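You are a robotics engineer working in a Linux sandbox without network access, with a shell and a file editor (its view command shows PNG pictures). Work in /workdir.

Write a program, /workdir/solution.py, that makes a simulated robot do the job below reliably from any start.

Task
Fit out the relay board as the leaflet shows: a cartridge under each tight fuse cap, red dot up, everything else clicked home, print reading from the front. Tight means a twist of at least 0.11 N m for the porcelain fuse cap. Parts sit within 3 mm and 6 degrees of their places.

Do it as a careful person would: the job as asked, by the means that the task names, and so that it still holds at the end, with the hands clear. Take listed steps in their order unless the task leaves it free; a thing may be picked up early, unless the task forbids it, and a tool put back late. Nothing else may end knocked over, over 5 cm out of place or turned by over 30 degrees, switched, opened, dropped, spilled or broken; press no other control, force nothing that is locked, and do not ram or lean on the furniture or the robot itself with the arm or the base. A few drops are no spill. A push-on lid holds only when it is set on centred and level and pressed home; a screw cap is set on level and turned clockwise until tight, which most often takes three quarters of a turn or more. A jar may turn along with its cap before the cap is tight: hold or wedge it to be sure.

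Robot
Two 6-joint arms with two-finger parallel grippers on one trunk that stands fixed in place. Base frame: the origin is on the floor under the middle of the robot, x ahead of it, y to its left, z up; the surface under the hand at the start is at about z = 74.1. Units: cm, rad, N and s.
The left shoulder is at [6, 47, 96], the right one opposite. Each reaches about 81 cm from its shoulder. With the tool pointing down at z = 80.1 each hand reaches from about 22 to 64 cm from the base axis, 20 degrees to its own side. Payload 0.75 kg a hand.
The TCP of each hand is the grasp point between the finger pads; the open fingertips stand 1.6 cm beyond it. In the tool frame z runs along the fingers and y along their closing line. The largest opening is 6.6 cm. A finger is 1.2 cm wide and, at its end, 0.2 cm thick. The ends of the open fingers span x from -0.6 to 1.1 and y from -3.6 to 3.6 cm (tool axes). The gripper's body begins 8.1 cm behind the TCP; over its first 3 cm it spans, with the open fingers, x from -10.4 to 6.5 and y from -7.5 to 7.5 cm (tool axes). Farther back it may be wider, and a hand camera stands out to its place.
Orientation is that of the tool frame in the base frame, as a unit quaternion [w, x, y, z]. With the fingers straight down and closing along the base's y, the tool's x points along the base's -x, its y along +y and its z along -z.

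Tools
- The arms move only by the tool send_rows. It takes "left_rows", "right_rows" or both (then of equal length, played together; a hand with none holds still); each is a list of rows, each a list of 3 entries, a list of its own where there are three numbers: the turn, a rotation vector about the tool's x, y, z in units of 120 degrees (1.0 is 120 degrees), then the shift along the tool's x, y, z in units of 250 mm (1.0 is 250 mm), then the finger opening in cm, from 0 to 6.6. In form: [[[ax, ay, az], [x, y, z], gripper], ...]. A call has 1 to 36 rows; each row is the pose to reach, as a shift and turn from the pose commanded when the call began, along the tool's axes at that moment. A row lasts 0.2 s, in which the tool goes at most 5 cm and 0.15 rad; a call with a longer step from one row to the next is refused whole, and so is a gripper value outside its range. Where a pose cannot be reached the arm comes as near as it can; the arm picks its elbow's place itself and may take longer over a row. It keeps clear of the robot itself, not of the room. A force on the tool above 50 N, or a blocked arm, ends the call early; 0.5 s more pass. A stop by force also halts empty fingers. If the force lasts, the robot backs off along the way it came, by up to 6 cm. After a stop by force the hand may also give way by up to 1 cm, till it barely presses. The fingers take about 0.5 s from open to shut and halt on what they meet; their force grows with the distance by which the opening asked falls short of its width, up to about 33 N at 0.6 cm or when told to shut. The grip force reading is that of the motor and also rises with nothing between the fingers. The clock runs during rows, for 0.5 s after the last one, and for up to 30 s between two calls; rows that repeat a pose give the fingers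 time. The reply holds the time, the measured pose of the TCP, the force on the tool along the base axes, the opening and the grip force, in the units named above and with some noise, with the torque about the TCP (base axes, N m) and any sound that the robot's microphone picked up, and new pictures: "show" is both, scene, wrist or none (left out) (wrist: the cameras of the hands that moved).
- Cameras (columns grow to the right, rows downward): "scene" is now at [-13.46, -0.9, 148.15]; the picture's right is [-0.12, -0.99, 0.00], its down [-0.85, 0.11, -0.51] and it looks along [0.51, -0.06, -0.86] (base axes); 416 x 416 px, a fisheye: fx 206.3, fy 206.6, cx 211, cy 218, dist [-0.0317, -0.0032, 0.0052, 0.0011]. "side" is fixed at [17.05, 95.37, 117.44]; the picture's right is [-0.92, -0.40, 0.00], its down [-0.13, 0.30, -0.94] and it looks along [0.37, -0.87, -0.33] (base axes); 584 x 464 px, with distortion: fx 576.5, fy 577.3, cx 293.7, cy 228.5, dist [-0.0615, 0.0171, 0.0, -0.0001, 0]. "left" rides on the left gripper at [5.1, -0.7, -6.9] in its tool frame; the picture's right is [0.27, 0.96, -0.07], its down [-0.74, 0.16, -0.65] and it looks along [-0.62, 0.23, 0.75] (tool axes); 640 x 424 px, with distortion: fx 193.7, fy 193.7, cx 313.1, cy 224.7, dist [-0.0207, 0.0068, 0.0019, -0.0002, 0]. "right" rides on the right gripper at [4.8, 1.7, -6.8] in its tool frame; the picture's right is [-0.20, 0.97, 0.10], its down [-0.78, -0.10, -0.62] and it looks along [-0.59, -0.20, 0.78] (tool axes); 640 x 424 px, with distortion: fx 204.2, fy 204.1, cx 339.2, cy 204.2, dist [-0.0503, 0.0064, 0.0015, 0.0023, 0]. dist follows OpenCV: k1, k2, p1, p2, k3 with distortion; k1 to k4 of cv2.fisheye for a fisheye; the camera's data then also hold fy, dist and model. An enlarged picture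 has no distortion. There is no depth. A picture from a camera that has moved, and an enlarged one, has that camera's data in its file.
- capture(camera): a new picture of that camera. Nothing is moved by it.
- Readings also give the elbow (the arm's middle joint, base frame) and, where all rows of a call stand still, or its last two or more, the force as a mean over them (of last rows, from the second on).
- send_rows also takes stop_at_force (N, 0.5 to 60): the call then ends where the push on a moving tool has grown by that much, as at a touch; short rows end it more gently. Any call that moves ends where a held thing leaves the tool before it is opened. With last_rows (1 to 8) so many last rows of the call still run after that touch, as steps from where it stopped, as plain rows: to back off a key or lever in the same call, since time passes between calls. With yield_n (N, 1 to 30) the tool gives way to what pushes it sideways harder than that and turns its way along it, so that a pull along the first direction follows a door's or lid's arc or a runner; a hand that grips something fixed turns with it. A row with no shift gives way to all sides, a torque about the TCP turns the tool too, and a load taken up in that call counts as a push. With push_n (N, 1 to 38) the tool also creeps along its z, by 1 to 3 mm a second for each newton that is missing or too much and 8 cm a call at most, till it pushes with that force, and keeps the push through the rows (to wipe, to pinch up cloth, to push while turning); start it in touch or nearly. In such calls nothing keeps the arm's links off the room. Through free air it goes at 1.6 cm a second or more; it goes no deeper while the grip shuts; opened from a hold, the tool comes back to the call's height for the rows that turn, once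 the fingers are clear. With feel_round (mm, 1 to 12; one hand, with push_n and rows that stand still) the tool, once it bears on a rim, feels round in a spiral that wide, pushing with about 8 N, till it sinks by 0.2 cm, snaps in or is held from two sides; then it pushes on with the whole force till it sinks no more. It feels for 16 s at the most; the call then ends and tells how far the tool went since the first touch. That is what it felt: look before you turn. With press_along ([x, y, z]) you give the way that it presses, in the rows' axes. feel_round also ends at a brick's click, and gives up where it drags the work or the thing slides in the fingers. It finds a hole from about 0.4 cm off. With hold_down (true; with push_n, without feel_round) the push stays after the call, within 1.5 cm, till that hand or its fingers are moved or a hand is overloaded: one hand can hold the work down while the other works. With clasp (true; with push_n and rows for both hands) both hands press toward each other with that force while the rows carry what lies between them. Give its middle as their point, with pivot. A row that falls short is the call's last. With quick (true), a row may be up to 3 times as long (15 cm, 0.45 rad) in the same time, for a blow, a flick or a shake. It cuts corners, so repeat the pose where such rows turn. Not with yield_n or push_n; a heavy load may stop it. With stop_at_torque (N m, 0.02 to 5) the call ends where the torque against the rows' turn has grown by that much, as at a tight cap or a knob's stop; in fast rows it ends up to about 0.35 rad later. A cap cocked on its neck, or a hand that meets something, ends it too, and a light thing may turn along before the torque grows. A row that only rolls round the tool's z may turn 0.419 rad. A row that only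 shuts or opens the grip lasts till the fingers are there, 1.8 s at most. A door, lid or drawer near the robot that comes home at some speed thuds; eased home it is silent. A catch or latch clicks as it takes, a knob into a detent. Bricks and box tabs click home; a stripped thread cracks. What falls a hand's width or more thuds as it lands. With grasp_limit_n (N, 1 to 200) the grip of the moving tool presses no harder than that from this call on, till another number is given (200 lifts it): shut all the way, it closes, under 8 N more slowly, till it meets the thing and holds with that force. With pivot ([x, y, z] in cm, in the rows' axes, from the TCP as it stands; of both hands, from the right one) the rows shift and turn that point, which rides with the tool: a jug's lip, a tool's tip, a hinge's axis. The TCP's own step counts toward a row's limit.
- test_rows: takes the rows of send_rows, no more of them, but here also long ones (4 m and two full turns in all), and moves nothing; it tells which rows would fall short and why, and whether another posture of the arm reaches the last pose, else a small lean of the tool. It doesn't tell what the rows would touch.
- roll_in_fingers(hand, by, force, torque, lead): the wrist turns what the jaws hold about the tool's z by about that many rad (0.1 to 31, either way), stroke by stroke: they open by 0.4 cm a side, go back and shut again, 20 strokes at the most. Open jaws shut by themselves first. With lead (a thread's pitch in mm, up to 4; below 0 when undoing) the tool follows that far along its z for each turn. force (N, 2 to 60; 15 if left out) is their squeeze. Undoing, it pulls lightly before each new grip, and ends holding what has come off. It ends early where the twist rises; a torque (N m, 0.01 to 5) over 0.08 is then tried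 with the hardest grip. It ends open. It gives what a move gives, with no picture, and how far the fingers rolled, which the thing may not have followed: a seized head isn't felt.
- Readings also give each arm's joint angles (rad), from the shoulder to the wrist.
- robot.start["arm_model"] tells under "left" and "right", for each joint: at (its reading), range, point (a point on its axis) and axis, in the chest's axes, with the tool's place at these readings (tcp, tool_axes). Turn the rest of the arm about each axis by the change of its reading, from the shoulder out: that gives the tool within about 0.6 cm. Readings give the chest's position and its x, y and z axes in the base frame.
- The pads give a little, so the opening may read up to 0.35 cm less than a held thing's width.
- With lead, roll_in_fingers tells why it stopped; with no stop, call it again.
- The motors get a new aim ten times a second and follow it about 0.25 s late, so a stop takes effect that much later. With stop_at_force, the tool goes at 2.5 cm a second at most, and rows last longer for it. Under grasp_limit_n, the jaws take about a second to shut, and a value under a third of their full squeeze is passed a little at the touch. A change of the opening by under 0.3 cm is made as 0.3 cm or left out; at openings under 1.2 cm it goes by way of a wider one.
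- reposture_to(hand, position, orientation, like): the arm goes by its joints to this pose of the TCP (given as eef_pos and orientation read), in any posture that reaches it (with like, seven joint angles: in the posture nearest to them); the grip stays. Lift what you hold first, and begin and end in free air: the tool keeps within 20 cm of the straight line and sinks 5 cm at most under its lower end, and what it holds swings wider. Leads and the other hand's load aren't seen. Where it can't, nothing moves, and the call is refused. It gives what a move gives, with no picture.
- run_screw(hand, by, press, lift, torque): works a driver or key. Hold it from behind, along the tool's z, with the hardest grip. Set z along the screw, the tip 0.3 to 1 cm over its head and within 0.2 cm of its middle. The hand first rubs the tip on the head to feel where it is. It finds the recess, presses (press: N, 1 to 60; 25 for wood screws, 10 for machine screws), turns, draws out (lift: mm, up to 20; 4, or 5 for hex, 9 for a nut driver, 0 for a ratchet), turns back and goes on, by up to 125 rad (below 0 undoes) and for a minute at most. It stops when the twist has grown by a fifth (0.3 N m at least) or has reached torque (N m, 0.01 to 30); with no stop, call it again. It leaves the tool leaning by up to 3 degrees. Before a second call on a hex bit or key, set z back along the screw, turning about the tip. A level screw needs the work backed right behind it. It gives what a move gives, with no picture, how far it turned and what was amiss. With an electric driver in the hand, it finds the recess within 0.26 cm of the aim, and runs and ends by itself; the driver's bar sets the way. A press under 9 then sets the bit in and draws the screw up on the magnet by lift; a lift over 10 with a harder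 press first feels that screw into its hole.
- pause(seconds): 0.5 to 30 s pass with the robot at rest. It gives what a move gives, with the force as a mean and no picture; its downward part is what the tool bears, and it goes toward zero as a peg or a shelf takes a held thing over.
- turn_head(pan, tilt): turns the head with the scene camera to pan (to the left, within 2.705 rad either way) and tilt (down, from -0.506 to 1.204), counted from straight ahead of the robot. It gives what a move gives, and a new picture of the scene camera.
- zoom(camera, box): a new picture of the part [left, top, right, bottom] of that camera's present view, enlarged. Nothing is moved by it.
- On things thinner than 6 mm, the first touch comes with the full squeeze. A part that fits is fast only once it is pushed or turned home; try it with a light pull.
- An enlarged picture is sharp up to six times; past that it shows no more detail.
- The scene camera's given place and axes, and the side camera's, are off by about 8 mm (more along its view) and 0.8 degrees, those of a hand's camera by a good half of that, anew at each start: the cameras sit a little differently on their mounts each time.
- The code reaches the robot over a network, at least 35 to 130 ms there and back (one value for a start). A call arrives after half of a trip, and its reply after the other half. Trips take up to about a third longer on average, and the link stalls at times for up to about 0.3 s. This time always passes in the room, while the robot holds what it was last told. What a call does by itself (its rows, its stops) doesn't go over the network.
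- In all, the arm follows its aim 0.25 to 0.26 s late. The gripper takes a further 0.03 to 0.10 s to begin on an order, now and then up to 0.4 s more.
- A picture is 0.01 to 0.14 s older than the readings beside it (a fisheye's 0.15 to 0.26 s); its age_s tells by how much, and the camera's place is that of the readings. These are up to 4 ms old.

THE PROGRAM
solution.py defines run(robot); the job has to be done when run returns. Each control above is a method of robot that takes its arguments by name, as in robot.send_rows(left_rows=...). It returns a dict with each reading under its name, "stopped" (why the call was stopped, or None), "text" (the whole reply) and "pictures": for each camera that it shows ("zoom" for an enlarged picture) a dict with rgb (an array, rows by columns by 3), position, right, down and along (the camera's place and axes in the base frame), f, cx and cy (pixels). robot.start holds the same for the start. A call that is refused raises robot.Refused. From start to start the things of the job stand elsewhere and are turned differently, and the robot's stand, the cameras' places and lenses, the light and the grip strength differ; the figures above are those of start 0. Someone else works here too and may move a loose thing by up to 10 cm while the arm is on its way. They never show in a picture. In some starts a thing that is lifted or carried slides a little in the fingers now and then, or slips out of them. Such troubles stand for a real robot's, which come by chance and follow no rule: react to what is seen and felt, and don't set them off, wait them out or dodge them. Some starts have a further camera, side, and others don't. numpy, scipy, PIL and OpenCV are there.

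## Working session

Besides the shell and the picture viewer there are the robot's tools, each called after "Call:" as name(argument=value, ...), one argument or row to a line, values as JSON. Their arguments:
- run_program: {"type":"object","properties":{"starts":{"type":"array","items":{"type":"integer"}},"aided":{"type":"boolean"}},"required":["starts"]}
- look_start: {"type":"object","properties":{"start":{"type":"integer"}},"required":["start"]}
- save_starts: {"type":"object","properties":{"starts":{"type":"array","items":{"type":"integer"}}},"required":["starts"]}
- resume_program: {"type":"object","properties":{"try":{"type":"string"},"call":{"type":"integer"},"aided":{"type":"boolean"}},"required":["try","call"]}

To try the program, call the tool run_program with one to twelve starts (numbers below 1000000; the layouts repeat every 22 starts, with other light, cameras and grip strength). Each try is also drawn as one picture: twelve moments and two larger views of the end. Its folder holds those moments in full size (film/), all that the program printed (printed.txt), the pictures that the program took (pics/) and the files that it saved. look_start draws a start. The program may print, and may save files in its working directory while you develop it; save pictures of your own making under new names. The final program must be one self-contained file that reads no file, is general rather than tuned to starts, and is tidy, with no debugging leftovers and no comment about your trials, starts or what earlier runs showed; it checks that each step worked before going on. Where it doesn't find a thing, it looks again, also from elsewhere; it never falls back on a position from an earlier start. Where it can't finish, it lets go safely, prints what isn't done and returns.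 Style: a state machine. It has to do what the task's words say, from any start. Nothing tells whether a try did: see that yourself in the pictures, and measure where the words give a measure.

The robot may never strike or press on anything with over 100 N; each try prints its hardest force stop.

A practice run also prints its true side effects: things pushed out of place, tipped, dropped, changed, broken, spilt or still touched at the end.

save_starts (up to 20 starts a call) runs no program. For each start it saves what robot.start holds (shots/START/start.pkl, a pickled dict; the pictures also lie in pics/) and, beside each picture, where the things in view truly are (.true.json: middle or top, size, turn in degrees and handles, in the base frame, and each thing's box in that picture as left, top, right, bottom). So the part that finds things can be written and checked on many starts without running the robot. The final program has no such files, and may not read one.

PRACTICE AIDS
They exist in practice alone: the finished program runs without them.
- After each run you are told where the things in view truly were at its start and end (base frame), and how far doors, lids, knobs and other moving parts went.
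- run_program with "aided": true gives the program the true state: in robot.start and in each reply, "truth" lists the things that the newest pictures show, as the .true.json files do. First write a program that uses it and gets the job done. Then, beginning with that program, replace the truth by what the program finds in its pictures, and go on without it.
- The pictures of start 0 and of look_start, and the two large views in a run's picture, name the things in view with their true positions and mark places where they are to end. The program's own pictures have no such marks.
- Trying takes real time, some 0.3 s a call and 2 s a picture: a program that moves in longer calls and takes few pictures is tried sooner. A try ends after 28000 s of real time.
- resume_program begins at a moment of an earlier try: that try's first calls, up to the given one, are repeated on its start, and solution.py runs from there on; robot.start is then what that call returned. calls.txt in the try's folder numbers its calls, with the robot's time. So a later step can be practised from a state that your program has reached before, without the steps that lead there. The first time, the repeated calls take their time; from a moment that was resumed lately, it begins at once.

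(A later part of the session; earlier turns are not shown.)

```bash
cd /workdir && dev/lg.sh 020_start18 0 9999 190
```

```text
 #1 capture: taken
 #2 capture: taken
#299 align
 mv want [-1.05 -1.2 6.7 6.95 -6.18 -7.3 ] aim [-1.01 -3.24 7.77 6.99 -6.41 -7.21] miss [ 0.1 -0.19 0.58 -0.3 -0.31 -0.15] mm [-1. 0.86 -1.87]
 mv want [-0. 0. 0. 0.24 -0.34 0.01] aim [ 0. 0. 0. -0.01 -0.6 0. ] miss [-0.14 0.01 0.01 -0.02 0.34 -0.01] mm [-1.48 -0.29 -0.51]
 mv want [ 0.01 0. 0. 0.48 -0.22 -0.16] aim [ 0. 0. 0. 0.47 0.11 -0.29] miss [ 0.01 0.03 -0.12 -0.47 0.15 0.28] mm [-0.69 -0.4 -0.41]
 mv want [ 0. 0. 0. 0.34 -0.05 -0.14] aim [ 0. 0. 0. -0.13 0.11 0.13] miss [-0. 0. 0. -0.34 0.05 0.14] mm [-0.74 -0.4 -0.61]
 mv want [ 0. 0. 0. 0.34 -0.05 -0.14] aim [0. 0. 0. 0. 0. 0.] miss [-0. 0. 0. -0.34 0.05 0.14] mm [-0.74 -0.4 -0.61]
 mv want [ 0. 0. 0. 0.34 -0.05 -0.14] aim [0. 0. 0. 0. 0. 0.] miss [-0. 0. 0. -0.34 0.05 0.14] mm [-0.74 -0.4 -0.61]
 mv want [ 0. 0. 0. 0.34 -0.05 -0.14] aim [0. 0. 0. 0. 0. 0.] miss [ 0. 0.01 -0.01 -0.33 0.03 0.14] mm [-0.64 -0.4 -0.61]
 mv want [ 0. 0. 0. 0.31 -0.03 -0.13] aim [ 0. 0. 0. -0.03 0. 0.01] miss [-0.01 -0.02 0.03 -0.31 -0.04 0.13] mm [-0.64 -0.61 -0.44]
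 mv want [ 0. 0. 0. 0.34 0.02 -0.14] aim [ 0. 0. 0. 0.02 0. -0.01] miss [-0. 0. 0. -0.34 -0.02 0.14] mm [-0.63 -0.61 -0.54]
 mv want [ 0. 0. 0. 0.34 0.02 -0.14] aim [0. 0. 0. 0. 0. 0.] miss [-0. 0. 0. -0.34 -0.02 0.14] mm [-0.63 -0.61 -0.54]
 bring 5.54 at 5.44 [0.77 0.72] F [ 3.88 -3.32 -1.62]
 hold [0.2 0.2 -0.0 -0.0 -0.1 0.0] 0.42 0.40 w 3.46 3.61
 board [0.2 -0.9 -0.2 -0.0 -0.1 -0.1] 0.73
 mv want [ 0. 0. 0. 0.22 -0.21 -0.08] aim [ 0. 0. 0. -0.12 -0.25 0.06] miss [-0. 0. 0. -0.22 0.21 0.08] mm [-0.78 0.28 -0.56]
 mv want [ 0. 0. 0. 0.22 -0.21 -0.08] aim [0. 0. 0. 0. 0. 0.] miss [-0. 0. 0. -0.22 0.21 0.08] mm [-0.78 0.28 -0.56]
 mv want [ 0. 0. 0. 0.22 -0.21 -0.08] aim [0. 0. 0. 0. 0. 0.] miss [-0. 0. 0. -0.22 0.21 0.08] mm [-0.78 0.28 -0.56]
 mv want [ 0. 0. 0. 0.22 -0.21 -0.08] aim [0. 0. 0. 0. 0. 0.] miss [-0. 0. 0. -0.22 0.21 0.08] mm [-0.78 0.28 -0.56]
 mv want [ 0. 0. 0. 0.22 -0.21 -0.08] aim [0. 0. 0. 0. 0. 0.] miss [-0. 0. 0. -0.22 0.21 0.08] mm [-0.78 0.28 -0.56]
 mv want [ 0. 0. 0. 0.22 -0.21 -0.08] aim [0. 0. 0. 0. 0. 0.] miss [-0. 0. 0. -0.22 0.21 0.08] mm [-0.78 0.28 -0.56]
 mv want [ 0. 0. 0. 0.22 -0.21 -0.08] aim [0. 0. 0. 0. 0. 0.] miss [-0. 0. 0. -0.22 0.21 0.08] mm [-0.78 0.28 -0.56]
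 mv want [ 0. 0. 0. 0.22 -0.21 -0.08] aim [0. 0. 0. 0. 0. 0.] miss [-0. 0. 0. -0.22 0.21 0.08] mm [-0.78 0.28 -0.56]
 mv want [ 0. 0. 0. 0.22 -0.21 -0.08] aim [0. 0. 0. 0. 0. 0.] miss [-0. 0. 0. -0.22 0.21 0.08] mm [-0.78 0.28 -0.56]
#320 insert
 mv want [-0.01 1.35 -0.11 0.64 -0.77 -0.98] aim [ 0. 3.18 -0.44 0.42 -0.56 -0.9 ] miss [-0.19 -0.38 -0.01 0.16 0.05 0.01] mm [-0.41 -1.89 4.57]
 push 5 h 3.92 [ 3.64 1.68 7.21 -0.02 -0.46 -0.09] F [ 1.03 -1.86 6.62]
 mv want [ 0.29 1.51 0.69 1.4 -2.2 -1.67] aim [ 0.11 1.21 0.63 2.09 -2.74 -2.45] miss [-0.27 -1.16 -0.58 0.72 0.17 0.81] mm [ 3.06 -4.23 18.01]
 mv want [ 0.27 1.16 0.58 -0.72 -0.17 -0.81] aim [ 0.04 0.05 0.05 -0.48 -0.01 -0.05] miss [-0.05 -1.3 -0.2 0.79 -0.41 0.58] mm [ 4.4 -2.94 17.73]
 mv want [ 0.05 1.3 0.2 -0.79 0.41 -0.58] aim [ 0.01 0.05 0.03 -0.05 0.27 -0.05] miss [-0.03 -1.32 -0.2 0.91 -0.22 -0.11] mm [ 4.5 -2.04 17.92]
 mv want [ 0.03 1.32 0.2 -0.91 0.22 0.11] aim [ 0.02 0.05 0.03 -0.05 0.01 0.37] miss [-0.01 -1.29 -0.29 0.79 -0.21 0.18] mm [ 4.59 -2.15 17.92]
 mv want [ 0.01 1.29 0.29 -0.79 0.21 -0.18] aim [ 0. 0.05 0.02 -0.05 0.03 -0.36] miss [ 0.01 -1.3 -0.28 0.77 -0.21 -0.22] mm [ 4.69 -1.97 17.92]
 mv want [-0.01 1.3 0.28 -0.77 0.21 0.22] aim [ 0. 0.05 0.04 -0.05 0.03 0.3 ] miss [ 0.07 -1.38 -0.13 0.63 -0.44 0.18] mm [ 4.79 -1.98 17.84]
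 mv want [-0.07 1.38 0.13 -0.63 0.44 -0.18] aim [-0.28 0.05 0.02 -0.05 0.07 -0.26] miss [ 0.05 -1.2 -0.53 0.51 -0.04 0.18] mm [ 4.86 -1.99 17.92]
 mv want [-0.05 1.2 0.53 -0.51 0.04 -0.18] aim [-0.01 0.05 0.07 -0.05 0. -0.02] miss [ 0.1 -1.63 0.39 0.78 -0.9 -0.39] mm [ 4.63 -1.79 17.95]
 mv want [-0.1 1.63 -0.39 -0.78 0.9 0.39] aim [-0.03 0.05 -1.04 -0.05 0.06 0.27] miss [ 0.06 -1.13 -0.7 0.33 0.04 0.58] mm [ 4.94 -2.2 17.82]
 mv want [-0.06 1.13 0.7 -0.33 -0.04 -0.58] aim [ 0.01 0.05 0.99 -0.05 -0.43 -0.24] miss [ 0.05 -1.37 -0.09 0.79 -0.51 -0.11] mm [ 4.91 -2.07 17.84]
SETBACK the hand does not get to its place
#332 <lambda>
```

```bash
cd /workdir && ls && ls src dev && wc -l src/* && cat dev/build.py dev/dbg.py
```

```text
dev
pics
runs
shots
solution.py
src
start0
tmp
dev:
base0.py
build.py
bundle.py
dbg.py
ed.py
lg.sh
lib.py
sum.py
util.py

src:
a_geometry.py
b_shapes.py
c_models.py
d_vision.py
e_arm.py
f_bench.py
g_plan.py
h_job.py
   74 src/a_geometry.py
   70 src/b_shapes.py
  168 src/c_models.py
  320 src/d_vision.py
  222 src/e_arm.py
  293 src/f_bench.py
  169 src/g_plan.py
  368 src/h_job.py
 1684 total
"""build.py [extra files...] [RUN:CALL] : sources (+ dev layers, + saved job state for resume_program) -> solution.py"""
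import sys;sys.path.insert(0,'/workdir/dev')
from lib import *
def text(f):
    if ':' not in f: return open(f).read()
    r,n=f.split(':');st=pickle.load(open(f'/workdir/runs/{r}/states.pkl','rb'));return 'RESUME=%r\n'%((int(n),pickle.dumps((st[int(n)],st.get(-1)))),)
open('/workdir/solution.py','w').write(plain(source())+''.join('\n\n'+text(f) for f in sys.argv[1:]))
compile(open('/workdir/solution.py').read(),'solution.py','exec')
# ---- dev layer
import pickle,time,re,traceback
np.set_printoptions(precision=2,suppress=True,linewidth=170)
LIMIT=3600;LOG=[];SNAP=[];_t0=time.time()
def log(*a):
    LOG.append(' '.join(('%.2f'%x if isinstance(x,(float,np.floating)) else str(x)) for x in a));open('log.txt','a').write(LOG[-1]+'\n')
def v6(T): return '['+' '.join('%.1f'%x for x in to_vector(T)*np.repeat([10,1/DEG],3))+']'
class Spy:
    def __init__(s,r): s.r=r;s.start=r.start;s.Refused=r.Refused;s.n=0;s.truth=r.start.get('truth');s.clock=0;s.last=None
    def __getattr__(s,k):
        def f(**kw):
            o=getattr(s.r,k)(**kw);s.n+=1;s.clock=o.get('clock',s.clock);s.last=o
            if o.get('truth'): s.truth=o['truth']
            x=[l for l in o['text'].split('\n') if l.strip() and not re.match(r'(clock|left_|right_|chest|head pan|\w+ joints allow|stops so far)',l)]
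            if x and k not in('zoom','turn_head'): log('   #%d %s:'%(s.n,k),' | '.join(x)[:300])
            return o
        return f
def _run(self,state):
    while state:
        m=self.move;log('#%d t%.0f r%.0f %s'%(self.robot.n,self.robot.clock,time.time()-_t0,state.__name__),*((m.part.kind.name,m.purpose,m.grasp.arm.name,'cost',m.cost,'tilt %.0f'%(np.arcsin(-m.grasp.pose[2,0])/DEG),m.part.place[:2,3]) if state.__name__=='inspect' else ()))
        STATES[self.robot.n]=dump(self,state)
        if time.time()-_t0>LIMIT: log('TIME LIMIT');break
        try: state=state()
        except (Setback,self.robot.Refused) as e: log('SETBACK',e);state=self.recover
        except Exception: log(traceback.format_exc());print(LOG[-1]);break
    pickle.dump(SNAP,open('snap.pkl','wb'));pickle.dump(STATES,open('states.pkl','wb'))
Job.run=_run
def pack(v): return (cv2.imencode('.jpg',v.rgb.astype(np.uint8),[1,97])[1],v.focal,v.centre,v.camera)
def wrapm(cls,name):
    def d(f):
        old=getattr(cls,name)
        def g(self,*a,**k): return f(self,lambda:old(self,*a,**k),*a)
        g.__name__=name;setattr(cls,name,g)
    return d
@wrapm(Arm,'look')
def _(s,go,*a):
    v=go();j=JOB[0];b=j.bench
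    SNAP.append(dict(n=s.robot.n,view=pack(v),tool=s.tool,width=s.width,board=b.board,scale=b.scale,hold=j.hold,cur=b.parts.index(j.move.part) if j.move and j.move.part in b.parts else None,parts=[(b.kinds.index(p.kind),p.place,p.seat) for p in b.parts],truth=s.robot.truth));return v
@wrapm(Job,'survey')
def _(s,go):
    r=go();b=s.bench;STATES[-1]=pack(b.first_map);log(' missing',[(k.name,b.missing(k)) for k in b.kinds if b.missing(k)])
    SNAP.append(dict(n=s.robot.n,tiles=[pack(v) for v in s.views],board=b.board,scale=b.scale,parts=[(b.kinds.index(p.kind),p.place,p.seat) for p in b.parts]));return r
@wrapm(Job,'calibrate')
def _(s,go):
    r=go();b=s.bench;log(' board',to_vector(b.board)*[1,1,1,0,0,1/DEG],'%.3f'%b.scale,len(b.board_sightings),len(b.finger_sightings))
    for a in s.arms: log(' ',a.offsets/DEG,v6(inv(a.told_eye)@a.eye),to_vector(a.lean)[3:5]/DEG,[(apply(a.eye,x)-PAD).round(2) for q,x in b.finger_sightings if q is a])
    return r
@wrapm(Job,'measure_hold')
def _(s,go):
    h=s.hold;r=go();log('  hold',v6(inv(h)@s.hold),*s.fits,'w',s.arm.width,s.move.grasp.width);return r
@wrapm(Job,'measure_board')
def _(s,go):
    r=go();log('  board',v6(inv(s.move.goal)@r@s.move.goal),s.board_share);return r
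@wrapm(Job,'bring')
def _(s,go,h):
    go();log('  bring',h,'at',s.height(),s.arm.error(s.tool_for(0),s.hold[:3,3])[:2]*10,'F',s.arm.force)
@wrapm(Arm,'push')
def _(s,go,T,tip,f):
    go();j=JOB[0];log('  push',f,'h',j.height() if j.hold is not None else s.tool[2,3],s.error(T,tip)*np.repeat([10,1/DEG],3),'F',s.force)
@wrapm(Job,'verify')
def _(s,go):
    r=go();log('  VERDICT',s.move.part.kind.name,'ok' if s.move.part.seat else 'BAD',*s.verdict);return r
@wrapm(Job,'screw')
def _(s,go):
    r=go();log('  TWIST',*s.twists);return r
_rec=recognise
def recognise(v,k,P,reach,o):
    r=_rec(v,k,P,reach,o)
    if norm((P-v.camera)[:3,3])<22: log('  seen',r[0],v6(inv(P)@r[1]))
    return r
JOB=[];STATES={};RESUME=None
def enc(j,x):
    if isinstance(x,Arm): return ('@arm',j.arms.index(x))
    if isinstance(x,Kind): return ('@kind',j.bench.kinds.index(x))
    if isinstance(x,Part) and x in j.bench.parts: return ('@part',j.bench.parts.index(x))
    if dataclasses.is_dataclass(x): return ('@data',type(x).__name__,enc(j,vars(x)))
    if isinstance(x,dict): return type(x)({enc(j,k):enc(j,v) for k,v in x.items()})
    if isinstance(x,(list,tuple,set)): return type(x)(enc(j,v) for v in x)
    return x
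def dec(j,x):
    if isinstance(x,tuple) and x and isinstance(x[0],str) and x[0][:1]=='@':
        return globals()[x[1]](**dec(j,x[2])) if x[0]=='@data' else {'@arm':j.arms,'@kind':j.bench.kinds,'@part':j.bench.parts}[x[0]][x[1]]
    if isinstance(x,dict): return type(x)({dec(j,k):dec(j,v) for k,v in x.items()})
    if isinstance(x,(list,tuple,set)): return type(x)(dec(j,v) for v in x)
    return x
def dump(j,state):
    f=lambda o,skip:enc(j,{k:v for k,v in vars(o).items() if k not in skip.split()})
    return pickle.dumps(dict(state=state.__name__,parts=[f(p,'') for p in j.bench.parts],job=f(j,'robot bench head arms views first_views'),arms=[f(a,'robot lens sounds') for a in j.arms],bench=f(j.bench,'kinds parts board_shape first_map clutter'),clutter=[(tuple(s.high-s.low),P) for s,P in j.bench.clutter]))
def restore(j,data,first):
    d=pickle.loads(data);j.bench.parts=[Part(**dec(j,p)) for p in d['parts']]
    for o,x in zip([j,j.bench,*j.arms],[d['job'],d['bench'],*d['arms']]): vars(o).update(dec(j,x))
    j.bench.resize(j.bench.scale);j.bench.clutter=[(block(*s),P) for s,P in d.get('clutter',())]
    if first: j.bench.first_map=View(cv2.imdecode(first[0],1),*first[1:]);STATES[-1]=first
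    return getattr(j,d['state'])
def run(robot):
    robot=Spy(robot)
    if RESUME: robot.start=dict(robot.start,pictures={n:robot.capture(camera=n)['pictures'][n] for n in('left','right')})
    j=Job(robot);JOB.append(j);state=j.wake
    if RESUME:
        j.robot.n+=RESUME[0];state=restore(j,*pickle.loads(RESUME[1]));j.head.turn()
    j.run(state)
```

```bash
cd /workdir && cat src/a_geometry.py src/b_shapes.py src/c_models.py
```

```text
import collections
import dataclasses
import functools
import itertools

import cv2
import numpy as np
from scipy.optimize import least_squares
from scipy.spatial.transform import Rotation

cv2.setNumThreads(1)


# --------------------------------------------------------------------------- geometry
# Poses are 4 x 4 matrices, lengths are in cm and angles in rad.

DEG = np.pi / 180
inv = np.linalg.inv
norm = np.linalg.norm


def pose(shift=(0, 0, 0), turn=(0, 0, 0)):
    """The pose with this origin and rotation vector."""
    result = np.eye(4)
    result[:3, :3] = cv2.Rodrigues(np.array(turn, float))[0]
    result[:3, 3] = shift
    return result


def shift(x=0.0, y=0.0, z=0.0):
    return pose((x, y, z))


def turn(x=0.0, y=0.0, z=0.0):
    return pose(turn=(x, y, z))


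def to_vector(matrix):
    """A pose as six numbers: origin, then rotation vector."""
    return np.r_[matrix[:3, 3], Rotation.from_matrix(matrix[:3, :3]).as_rotvec()]


def from_vector(vector):
    return pose(vector[:3], vector[3:])


def apply(matrix, points):
    return np.asarray(points, float) @ matrix[:3, :3].T + matrix[:3, 3]


def unit(vectors):
    return vectors / np.maximum(norm(vectors, axis=-1, keepdims=True), 1e-9)


def wrap(angle):
    return (angle + np.pi) % (2 * np.pi) - np.pi


def yaw_of(matrix):
    return np.arctan2(matrix[1, 0] - matrix[0, 1], matrix[0, 0] + matrix[1, 1])


def lean_of(matrix):
    return np.arccos(np.clip(matrix[2, 2], -1, 1))


def spread(shifts, turns, about=np.eye(4)):
    """Covariance of a pose that is uncertain by these cm and degrees along the axes of `about`."""
    axes, origin = about[:3, :3], about[:3, 3]
    carry = np.zeros((6, 6))
    carry[:3, :3] = carry[3:, 3:] = axes
    carry[:3, 3:] = np.cross(origin, axes.T).T
    sigma = np.r_[np.broadcast_to(shifts, 3), np.broadcast_to(turns, 3) * DEG]
    return carry @ np.diag(sigma ** 2) @ carry.T


# --------------------------------------------------------------------------- shapes

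def rect(width, depth, z):
    return np.array([[-1, -1, 0], [1, -1, 0], [1, 1, 0], [-1, 1, 0]]) * [width / 2, depth / 2, 0] + [0, 0, z]


def disc(radius, z, corners=24):
    angle = np.arange(corners) * 2 * np.pi / corners
    radius = radius / (1 - (np.pi / corners) ** 2 / 3)
    return np.c_[radius * np.cos(angle), radius * np.sin(angle), np.full(corners, z)]


class Shape:
    """A thing's looks: flat coloured faces and the edges between them. Its `solids` are what is in the way."""

    def __init__(self):
        self.points, self.faces, self.colours, self.solids = [], [], [], []

    def loft(self, rings, colours, at=(0, 0)):
        """Skins a stack of rings and closes the last one; `at` is an x, y offset or a pose."""
        place = at if np.ndim(at) == 2 else shift(*at)
        colours = np.broadcast_to(colours, (len(rings), 3))
        first, count = len(self.points), len(rings[0])
        self.points += list(apply(place, np.concatenate(rings)))
        for level, colour in enumerate(colours[:-1]):
            low = first + level * count
            for i in range(count):
                j = (i + 1) % count
                self.faces.append([low + i, low + j, low + count + j, low + count + i])
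                self.colours.append(colour)
        self.faces.append(list(range(len(self.points) - count, len(self.points))))
        self.colours.append(colours[-1])
        low, high = np.min(self.points[first:], 0), np.max(self.points[first:], 0)
        if (high - low > (1.2, 1.2, 0.3)).all():
            self.solid(low, high, count > 4)

    def solid(self, low, high, is_round=False):
        """Adds a block: its middle, its half sizes and the radius of its upright edges."""
        half = np.subtract(high, low) / 2
        self.solids.append(np.r_[low + half, half, half[0] * is_round])

    def box(self, width, depth, low, high, colour, at=(0, 0), bevel=0.0):
        rings = [rect(width, depth, low), rect(width, depth, high - bevel)]
        if bevel:
            rings.append(rect(width - 2 * bevel, depth - 2 * bevel, high))
        self.loft(rings, colour, at)

    def finish(self, scale=1.0):
        self.points, self.solids = np.array(self.points) * scale, np.array(self.solids) * scale
        self.low, self.high = self.points.min(0), self.points.max(0)
        self.middle = np.array([0, 0, (self.low[2] + self.high[2]) / 2])
        self.radius = norm(self.points - self.middle, axis=1).max()
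        self.colours = np.array(self.colours, np.float32)
        self.anchors = np.array([face[0] for face in self.faces])
        a, b, c = (self.points[[face[k * len(face) // 3] for face in self.faces]] for k in range(3))
        self.normals = unit(np.cross(b - a, c - a))
        sides = {}
        for index, face in enumerate(self.faces):
            for edge in zip(face, face[1:] + face[:1]):
                sides.setdefault(tuple(sorted(edge)), []).append(index)
        self.edges = np.array(list(sides))
        self.sides = np.array([(pair[0], pair[-1]) for pair in sides.values()])
        left, right = self.sides.T
        self.marked = ((left == right) | ((self.normals[left] * self.normals[right]).sum(1) < 0.85)
                       | (self.colours[left] != self.colours[right]).any(1))
        self.corners = np.concatenate(self.faces)
        self.starts = np.cumsum([0] + [len(face) for face in self.faces[:-1]])
        return self


# --------------------------------------------------------------------------- the kit, at its nominal size
# Every thing has x to the right, y away from the reader and z up.

MAT = (105, 175, 150)
WHITE, PORCELAIN, PLATE, CREAM = (240, 240, 235), (235, 235, 222), (200, 205, 202), (225, 222, 195)
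BLACK, SLATE, GREY, STEEL = (58, 60, 60), (88, 92, 98), (165, 175, 188), (200, 205, 205)
BLUE, NAVY, RED, BRASS = (62, 92, 190), (55, 100, 165), (200, 65, 75), (200, 170, 50)
ORANGE, RUST, GREEN, AMBER = (235, 140, 55), (215, 115, 75), (55, 140, 80), (150, 190, 90)

PLATE_HEIGHT = _(1.2)
PLATE_SIZE = (32.0, 25.0)
FUSE_SEATS = [(-13.0 + 6.0 * i, 8.0) for i in range(3)]
RELAY_SEATS = [(-13.0 + 5.4 * i, -0.5) for i in range(4)]
TIMER_SEATS = [(12.5, 8.0), (12.5, -0.5)]
CONTACTOR_SEAT = (5.5, 8.0)
TERMINAL_SEATS = [(-8.0, -10.6), (7.0, -10.6)]
THREAD_LENGTH, THREAD_TURNS = 1.3, 3.6
DUCT_Y, DUCT_LENGTH = -6.6, 15.0
COVER_SEATS = [(side * DUCT_LENGTH / 2, DUCT_Y) for side in (-1, 1)]


def add_screws(shape, at, pitch, y, z, radius, colour=STEEL):
    for i, side in itertools.product(range(4), (-1, 1)):
        shape.loft([disc(radius, z, 8)], colour, (at[0] + (i - 1.5) * pitch, at[1] + side * y))


def add_collar(shape, at, width, depth, low, high, rim, wall, floor, colour):
    """A socket's rectangular collar with its lead-in."""
    inner = width - 2 * wall, depth - 2 * wall
    shape.loft([rect(width, depth, low), rect(width, depth, high), rect(width - 2 * rim, depth - 2 * rim, high),
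                rect(*inner, high - 0.4), rect(*inner, low + 0.05)], [colour] * 4 + [floor], at)


def board_shape():
    shape = Shape()
    shape.box(*PLATE_SIZE, _(-1.05), _(-0.19), PLATE)
    for x, y in FUSE_SEATS:
        neck, bore, top = _(1.911), _(1.389), _(3.62)
        shape.box(_(4.17), _(6.0), 0, _(0.78), (215, 215, 200), (x, y))
        shape.loft([disc(neck, 0.6), disc(neck, top - 0.12), disc(neck - 0.12, top), disc(bore, _(3.445)),
                    disc(bore, _(2.255)), disc(bore - 0.2, 1.0)],
                   [WHITE, WHITE, WHITE, BRASS, PLATE, (130, 130, 120)], (x, y))
        for side in (-1, 1):
            shape.box(_(1.313), _(0.786), _(0.83), _(1.397), BRASS, (x, y + side * _(2.401)))
    shape.box(_(4.408), _(6.871), 0, 3.1, BLACK, CONTACTOR_SEAT)
    shape.box(_(4.516), _(7.012), _(3.136), _(4.998), PORCELAIN, CONTACTOR_SEAT, 0.15)
    add_screws(shape, CONTACTOR_SEAT, _(1.065), _(2.795), _(5.036), _(0.372), (170, 170, 165))
    shape.box(4.4, 4.0, 4.9, 6.2, PORCELAIN, CONTACTOR_SEAT, 0.15)
    shape.loft([rect(_(2.378), _(2.6), _(6.198)), rect(_(2.388), _(2.597), _(6.687)), rect(_(2.057), _(2.23), _(6.872))],
               (75, 78, 80), CONTACTOR_SEAT)
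    for (x, y), colour in zip(RELAY_SEATS, (NAVY, RUST, RUST, NAVY)):
        deck = _(1.573)
        shape.box(_(2.809), _(5.627), 0, deck, BLACK, (x, y))
        add_screws(shape, (x, y), _(0.716), _(2.475), _(1.571), _(0.159), (170, 170, 170))
        add_collar(shape, (x, y), _(2.904), _(3.509), deck, _(2.505), _(0.16), _(0.367), BLACK, colour)
    for x, y in TIMER_SEATS:
        deck, strip, ring, bore, top = _(0.763), _(1.512), _(1.897), _(1.41), _(2.091)
        shape.box(_(4.167), _(5.295), 0, deck, BLACK, (x, y))
        for side in (-1, 1):
            shape.box(_(4.162), _(0.632), deck, strip, BLACK, (x, y + side * _(2.325)))
        add_screws(shape, (x, y), _(0.996), _(2.418), _(1.525), _(0.242), (170, 170, 170))
        shape.loft([disc(ring, deck), disc(ring, top), disc(bore, top), disc(bore - 0.15, deck + 0.02)],
                   [BLACK, (78, 80, 80), BLACK, (40, 40, 40)], (x, y))
    for i in (-1, 0, 1):
        width, depth = _(0.578), _(2.6)
        shape.loft([rect(width, depth, 0), rect(width, depth, _(3.033)), rect(_(0.211), depth, _(3.396))], GREY,
                   (i * DUCT_LENGTH, DUCT_Y))
    shape.solid((-DUCT_LENGTH - 0.3, DUCT_Y - 1.25, 0), (DUCT_LENGTH + 0.3, DUCT_Y + 1.25, 3.0))
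    shape.box(2 * DUCT_LENGTH, 2.1, 0, 0.3, (70, 70, 80), (0, DUCT_Y))
    for side in (-1, 1):
        y, wall, sill = DUCT_Y + side * _(1.1), _(0.27), _(0.85)
        shape.box(2 * DUCT_LENGTH, wall, 0, sill, GREY, (0, y))
        for x in np.arange(0.5 - DUCT_LENGTH, DUCT_LENGTH):
            shape.box(_(0.7), wall, sill, _(2.76), GREY, (x, y))
    for seat, width, colour in zip(TERMINAL_SEATS, (_(4.534), _(3.502)), (GREEN, ORANGE)):
        add_collar(shape, seat, width, _(1.994), 0, _(1.385), _(0.15), _(0.349), np.multiply(colour, 0.7), colour)
    return shape


def cartridge_shape():
    shape = Shape()
    radius, top = _(1.053), _(5.008)
    shape.loft([disc(radius, z) for z in (_(-0.041), _(0.787), _(2.215), _(2.809), _(4.302), top - 0.1)]
               + [disc(radius - _(0.092), top), disc(_(0.366), top)],
               [(190, 235, 205), (285, 285, 270), (225, 70, 85), (285, 285, 270), (190, 235, 205), STEEL, WHITE, RED])
    return shape


def cap_shape():
    shape = Shape()
    thread, body, skirt, top = _(1.335), _(1.68), _(1.54), _(4.134)
    shape.loft([disc(thread, _(0.066)), disc(thread, skirt), disc(body, skirt), disc(body, _(3.421)),
                disc(_(1.567), top - 0.25), disc(1.2, top), disc(_(0.654), top), disc(_(0.471), top)],
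               [BRASS, WHITE, WHITE, WHITE, WHITE, WHITE, BRASS, (85, 70, 60)])
    return shape


def relay_shape(colour):
    shape = Shape()
    width, depth, base, lid, top = _(2.091), _(2.69), _(1.074), _(3.565), _(4.096)
    shape.box(_(2.076), _(2.674), _(0.671), base, BLACK)
    shape.box(width, depth, lid, top, colour, bevel=0.06)
    shape.loft([rect(width, depth, base), rect(width, depth, lid)], AMBER)
    shape.loft([rect(_(1.211), _(0.25), top + 0.01)], WHITE, (0, _(-0.987)))
    return shape


def timer_shape():
    shape = Shape()
    depth, base, top, dial = _(4.958), _(1.902), _(6.108), _(1.14)
    shape.box(_(3.963), _(4.963), _(1.213), base, BLACK)
    shape.box(_(3.961), depth, base, top, CREAM, bevel=0.08)
    shape.loft([disc(dial, top), disc(dial, _(6.688))], SLATE, (0, _(0.2)))
    shape.loft([disc(_(0.186), top + 0.01, 8)], RED, (_(-1.436), _(2.054)))
    return shape


def contact_block_shape():
    shape = Shape()
    deck, top = _(2.432), _(3.608)
    shape.box(_(4.369), _(4.498), _(0.125), deck, SLATE, bevel=0.08)
    shape.box(_(4.382), _(1.926), deck, top, SLATE, bevel=0.08)
    add_screws(shape, (0, 0), _(1.09), _(1.81), deck + _(-0.014), _(0.235))
    shape.loft([rect(_(4.004), _(0.906), top + 0.01)], WHITE, (0, _(-0.431)))
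    shape.loft([rect(_(0.781), _(0.487), top + _(0.061))], (100, 135, 220), (0, _(0.573)))
    return shape


def terminal_shape(poles, colour):
    shape = Shape()
    length, waist, top = poles * _(1.005), _(1.066), _(3.001)
    shape.box(length - _(0.189), _(1.304), _(0.095), waist, colour)
    shape.box(length + _(0.023), _(1.775), waist, top, colour, bevel=0.06)
    shape.loft([rect(length - _(0.255), _(0.614), top + 0.01)], WHITE, (0, _(-0.508)))
    for i in range(poles):
        x = (i - (poles - 1) / 2) * _(1.015)
        shape.loft([rect(_(0.557), _(0.558), top + 0.01)], BLACK, (x, _(0.34)))
        shape.loft([disc(_(0.317), 0, 8)], STEEL, pose((x, _(-0.994), _(2.107)), (np.pi / 2, 0, 0)))
    return shape


def cover_shape():
    shape = Shape()
    shape.box(_(14.166), _(3.085), _(-0.016), _(1.131), GREY)
    return shape


def block(width, depth, height):
    shape = Shape()
    shape.box(width, depth, 0, height, BLACK)
    return shape.finish()


TRUNK = block(39, 140, 83.3), np.eye(4)
PAD = np.array([0.25, 0, 0.7])
# Sections of a finger in the tool's axes, the gripper being shut: z, least and greatest x, least and greatest y.
FINGER = [(-8.1, -2.0, 1.9, 0.9, 2.7), (-5.9, -2.5, 2.3, 0.78, 2.7), (-4.9, -2.5, 2.7, 0.65, 2.6),
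          (-3.64, -2.036, 1.862, 0.515, 2.51), (1.6, -0.168, 0.833, 0.0, 0.169)]


def fingers_shape(opening):
    shape = Shape()
    for side in (-1, 1):
        shape.loft([rect(front - back, outer - inner, z) + [(back + front) / 2, side * (opening + inner + outer) / 2, 0]
                    for z, back, front, inner, outer in FINGER], (50, 52, 50))
    return shape.finish()
```

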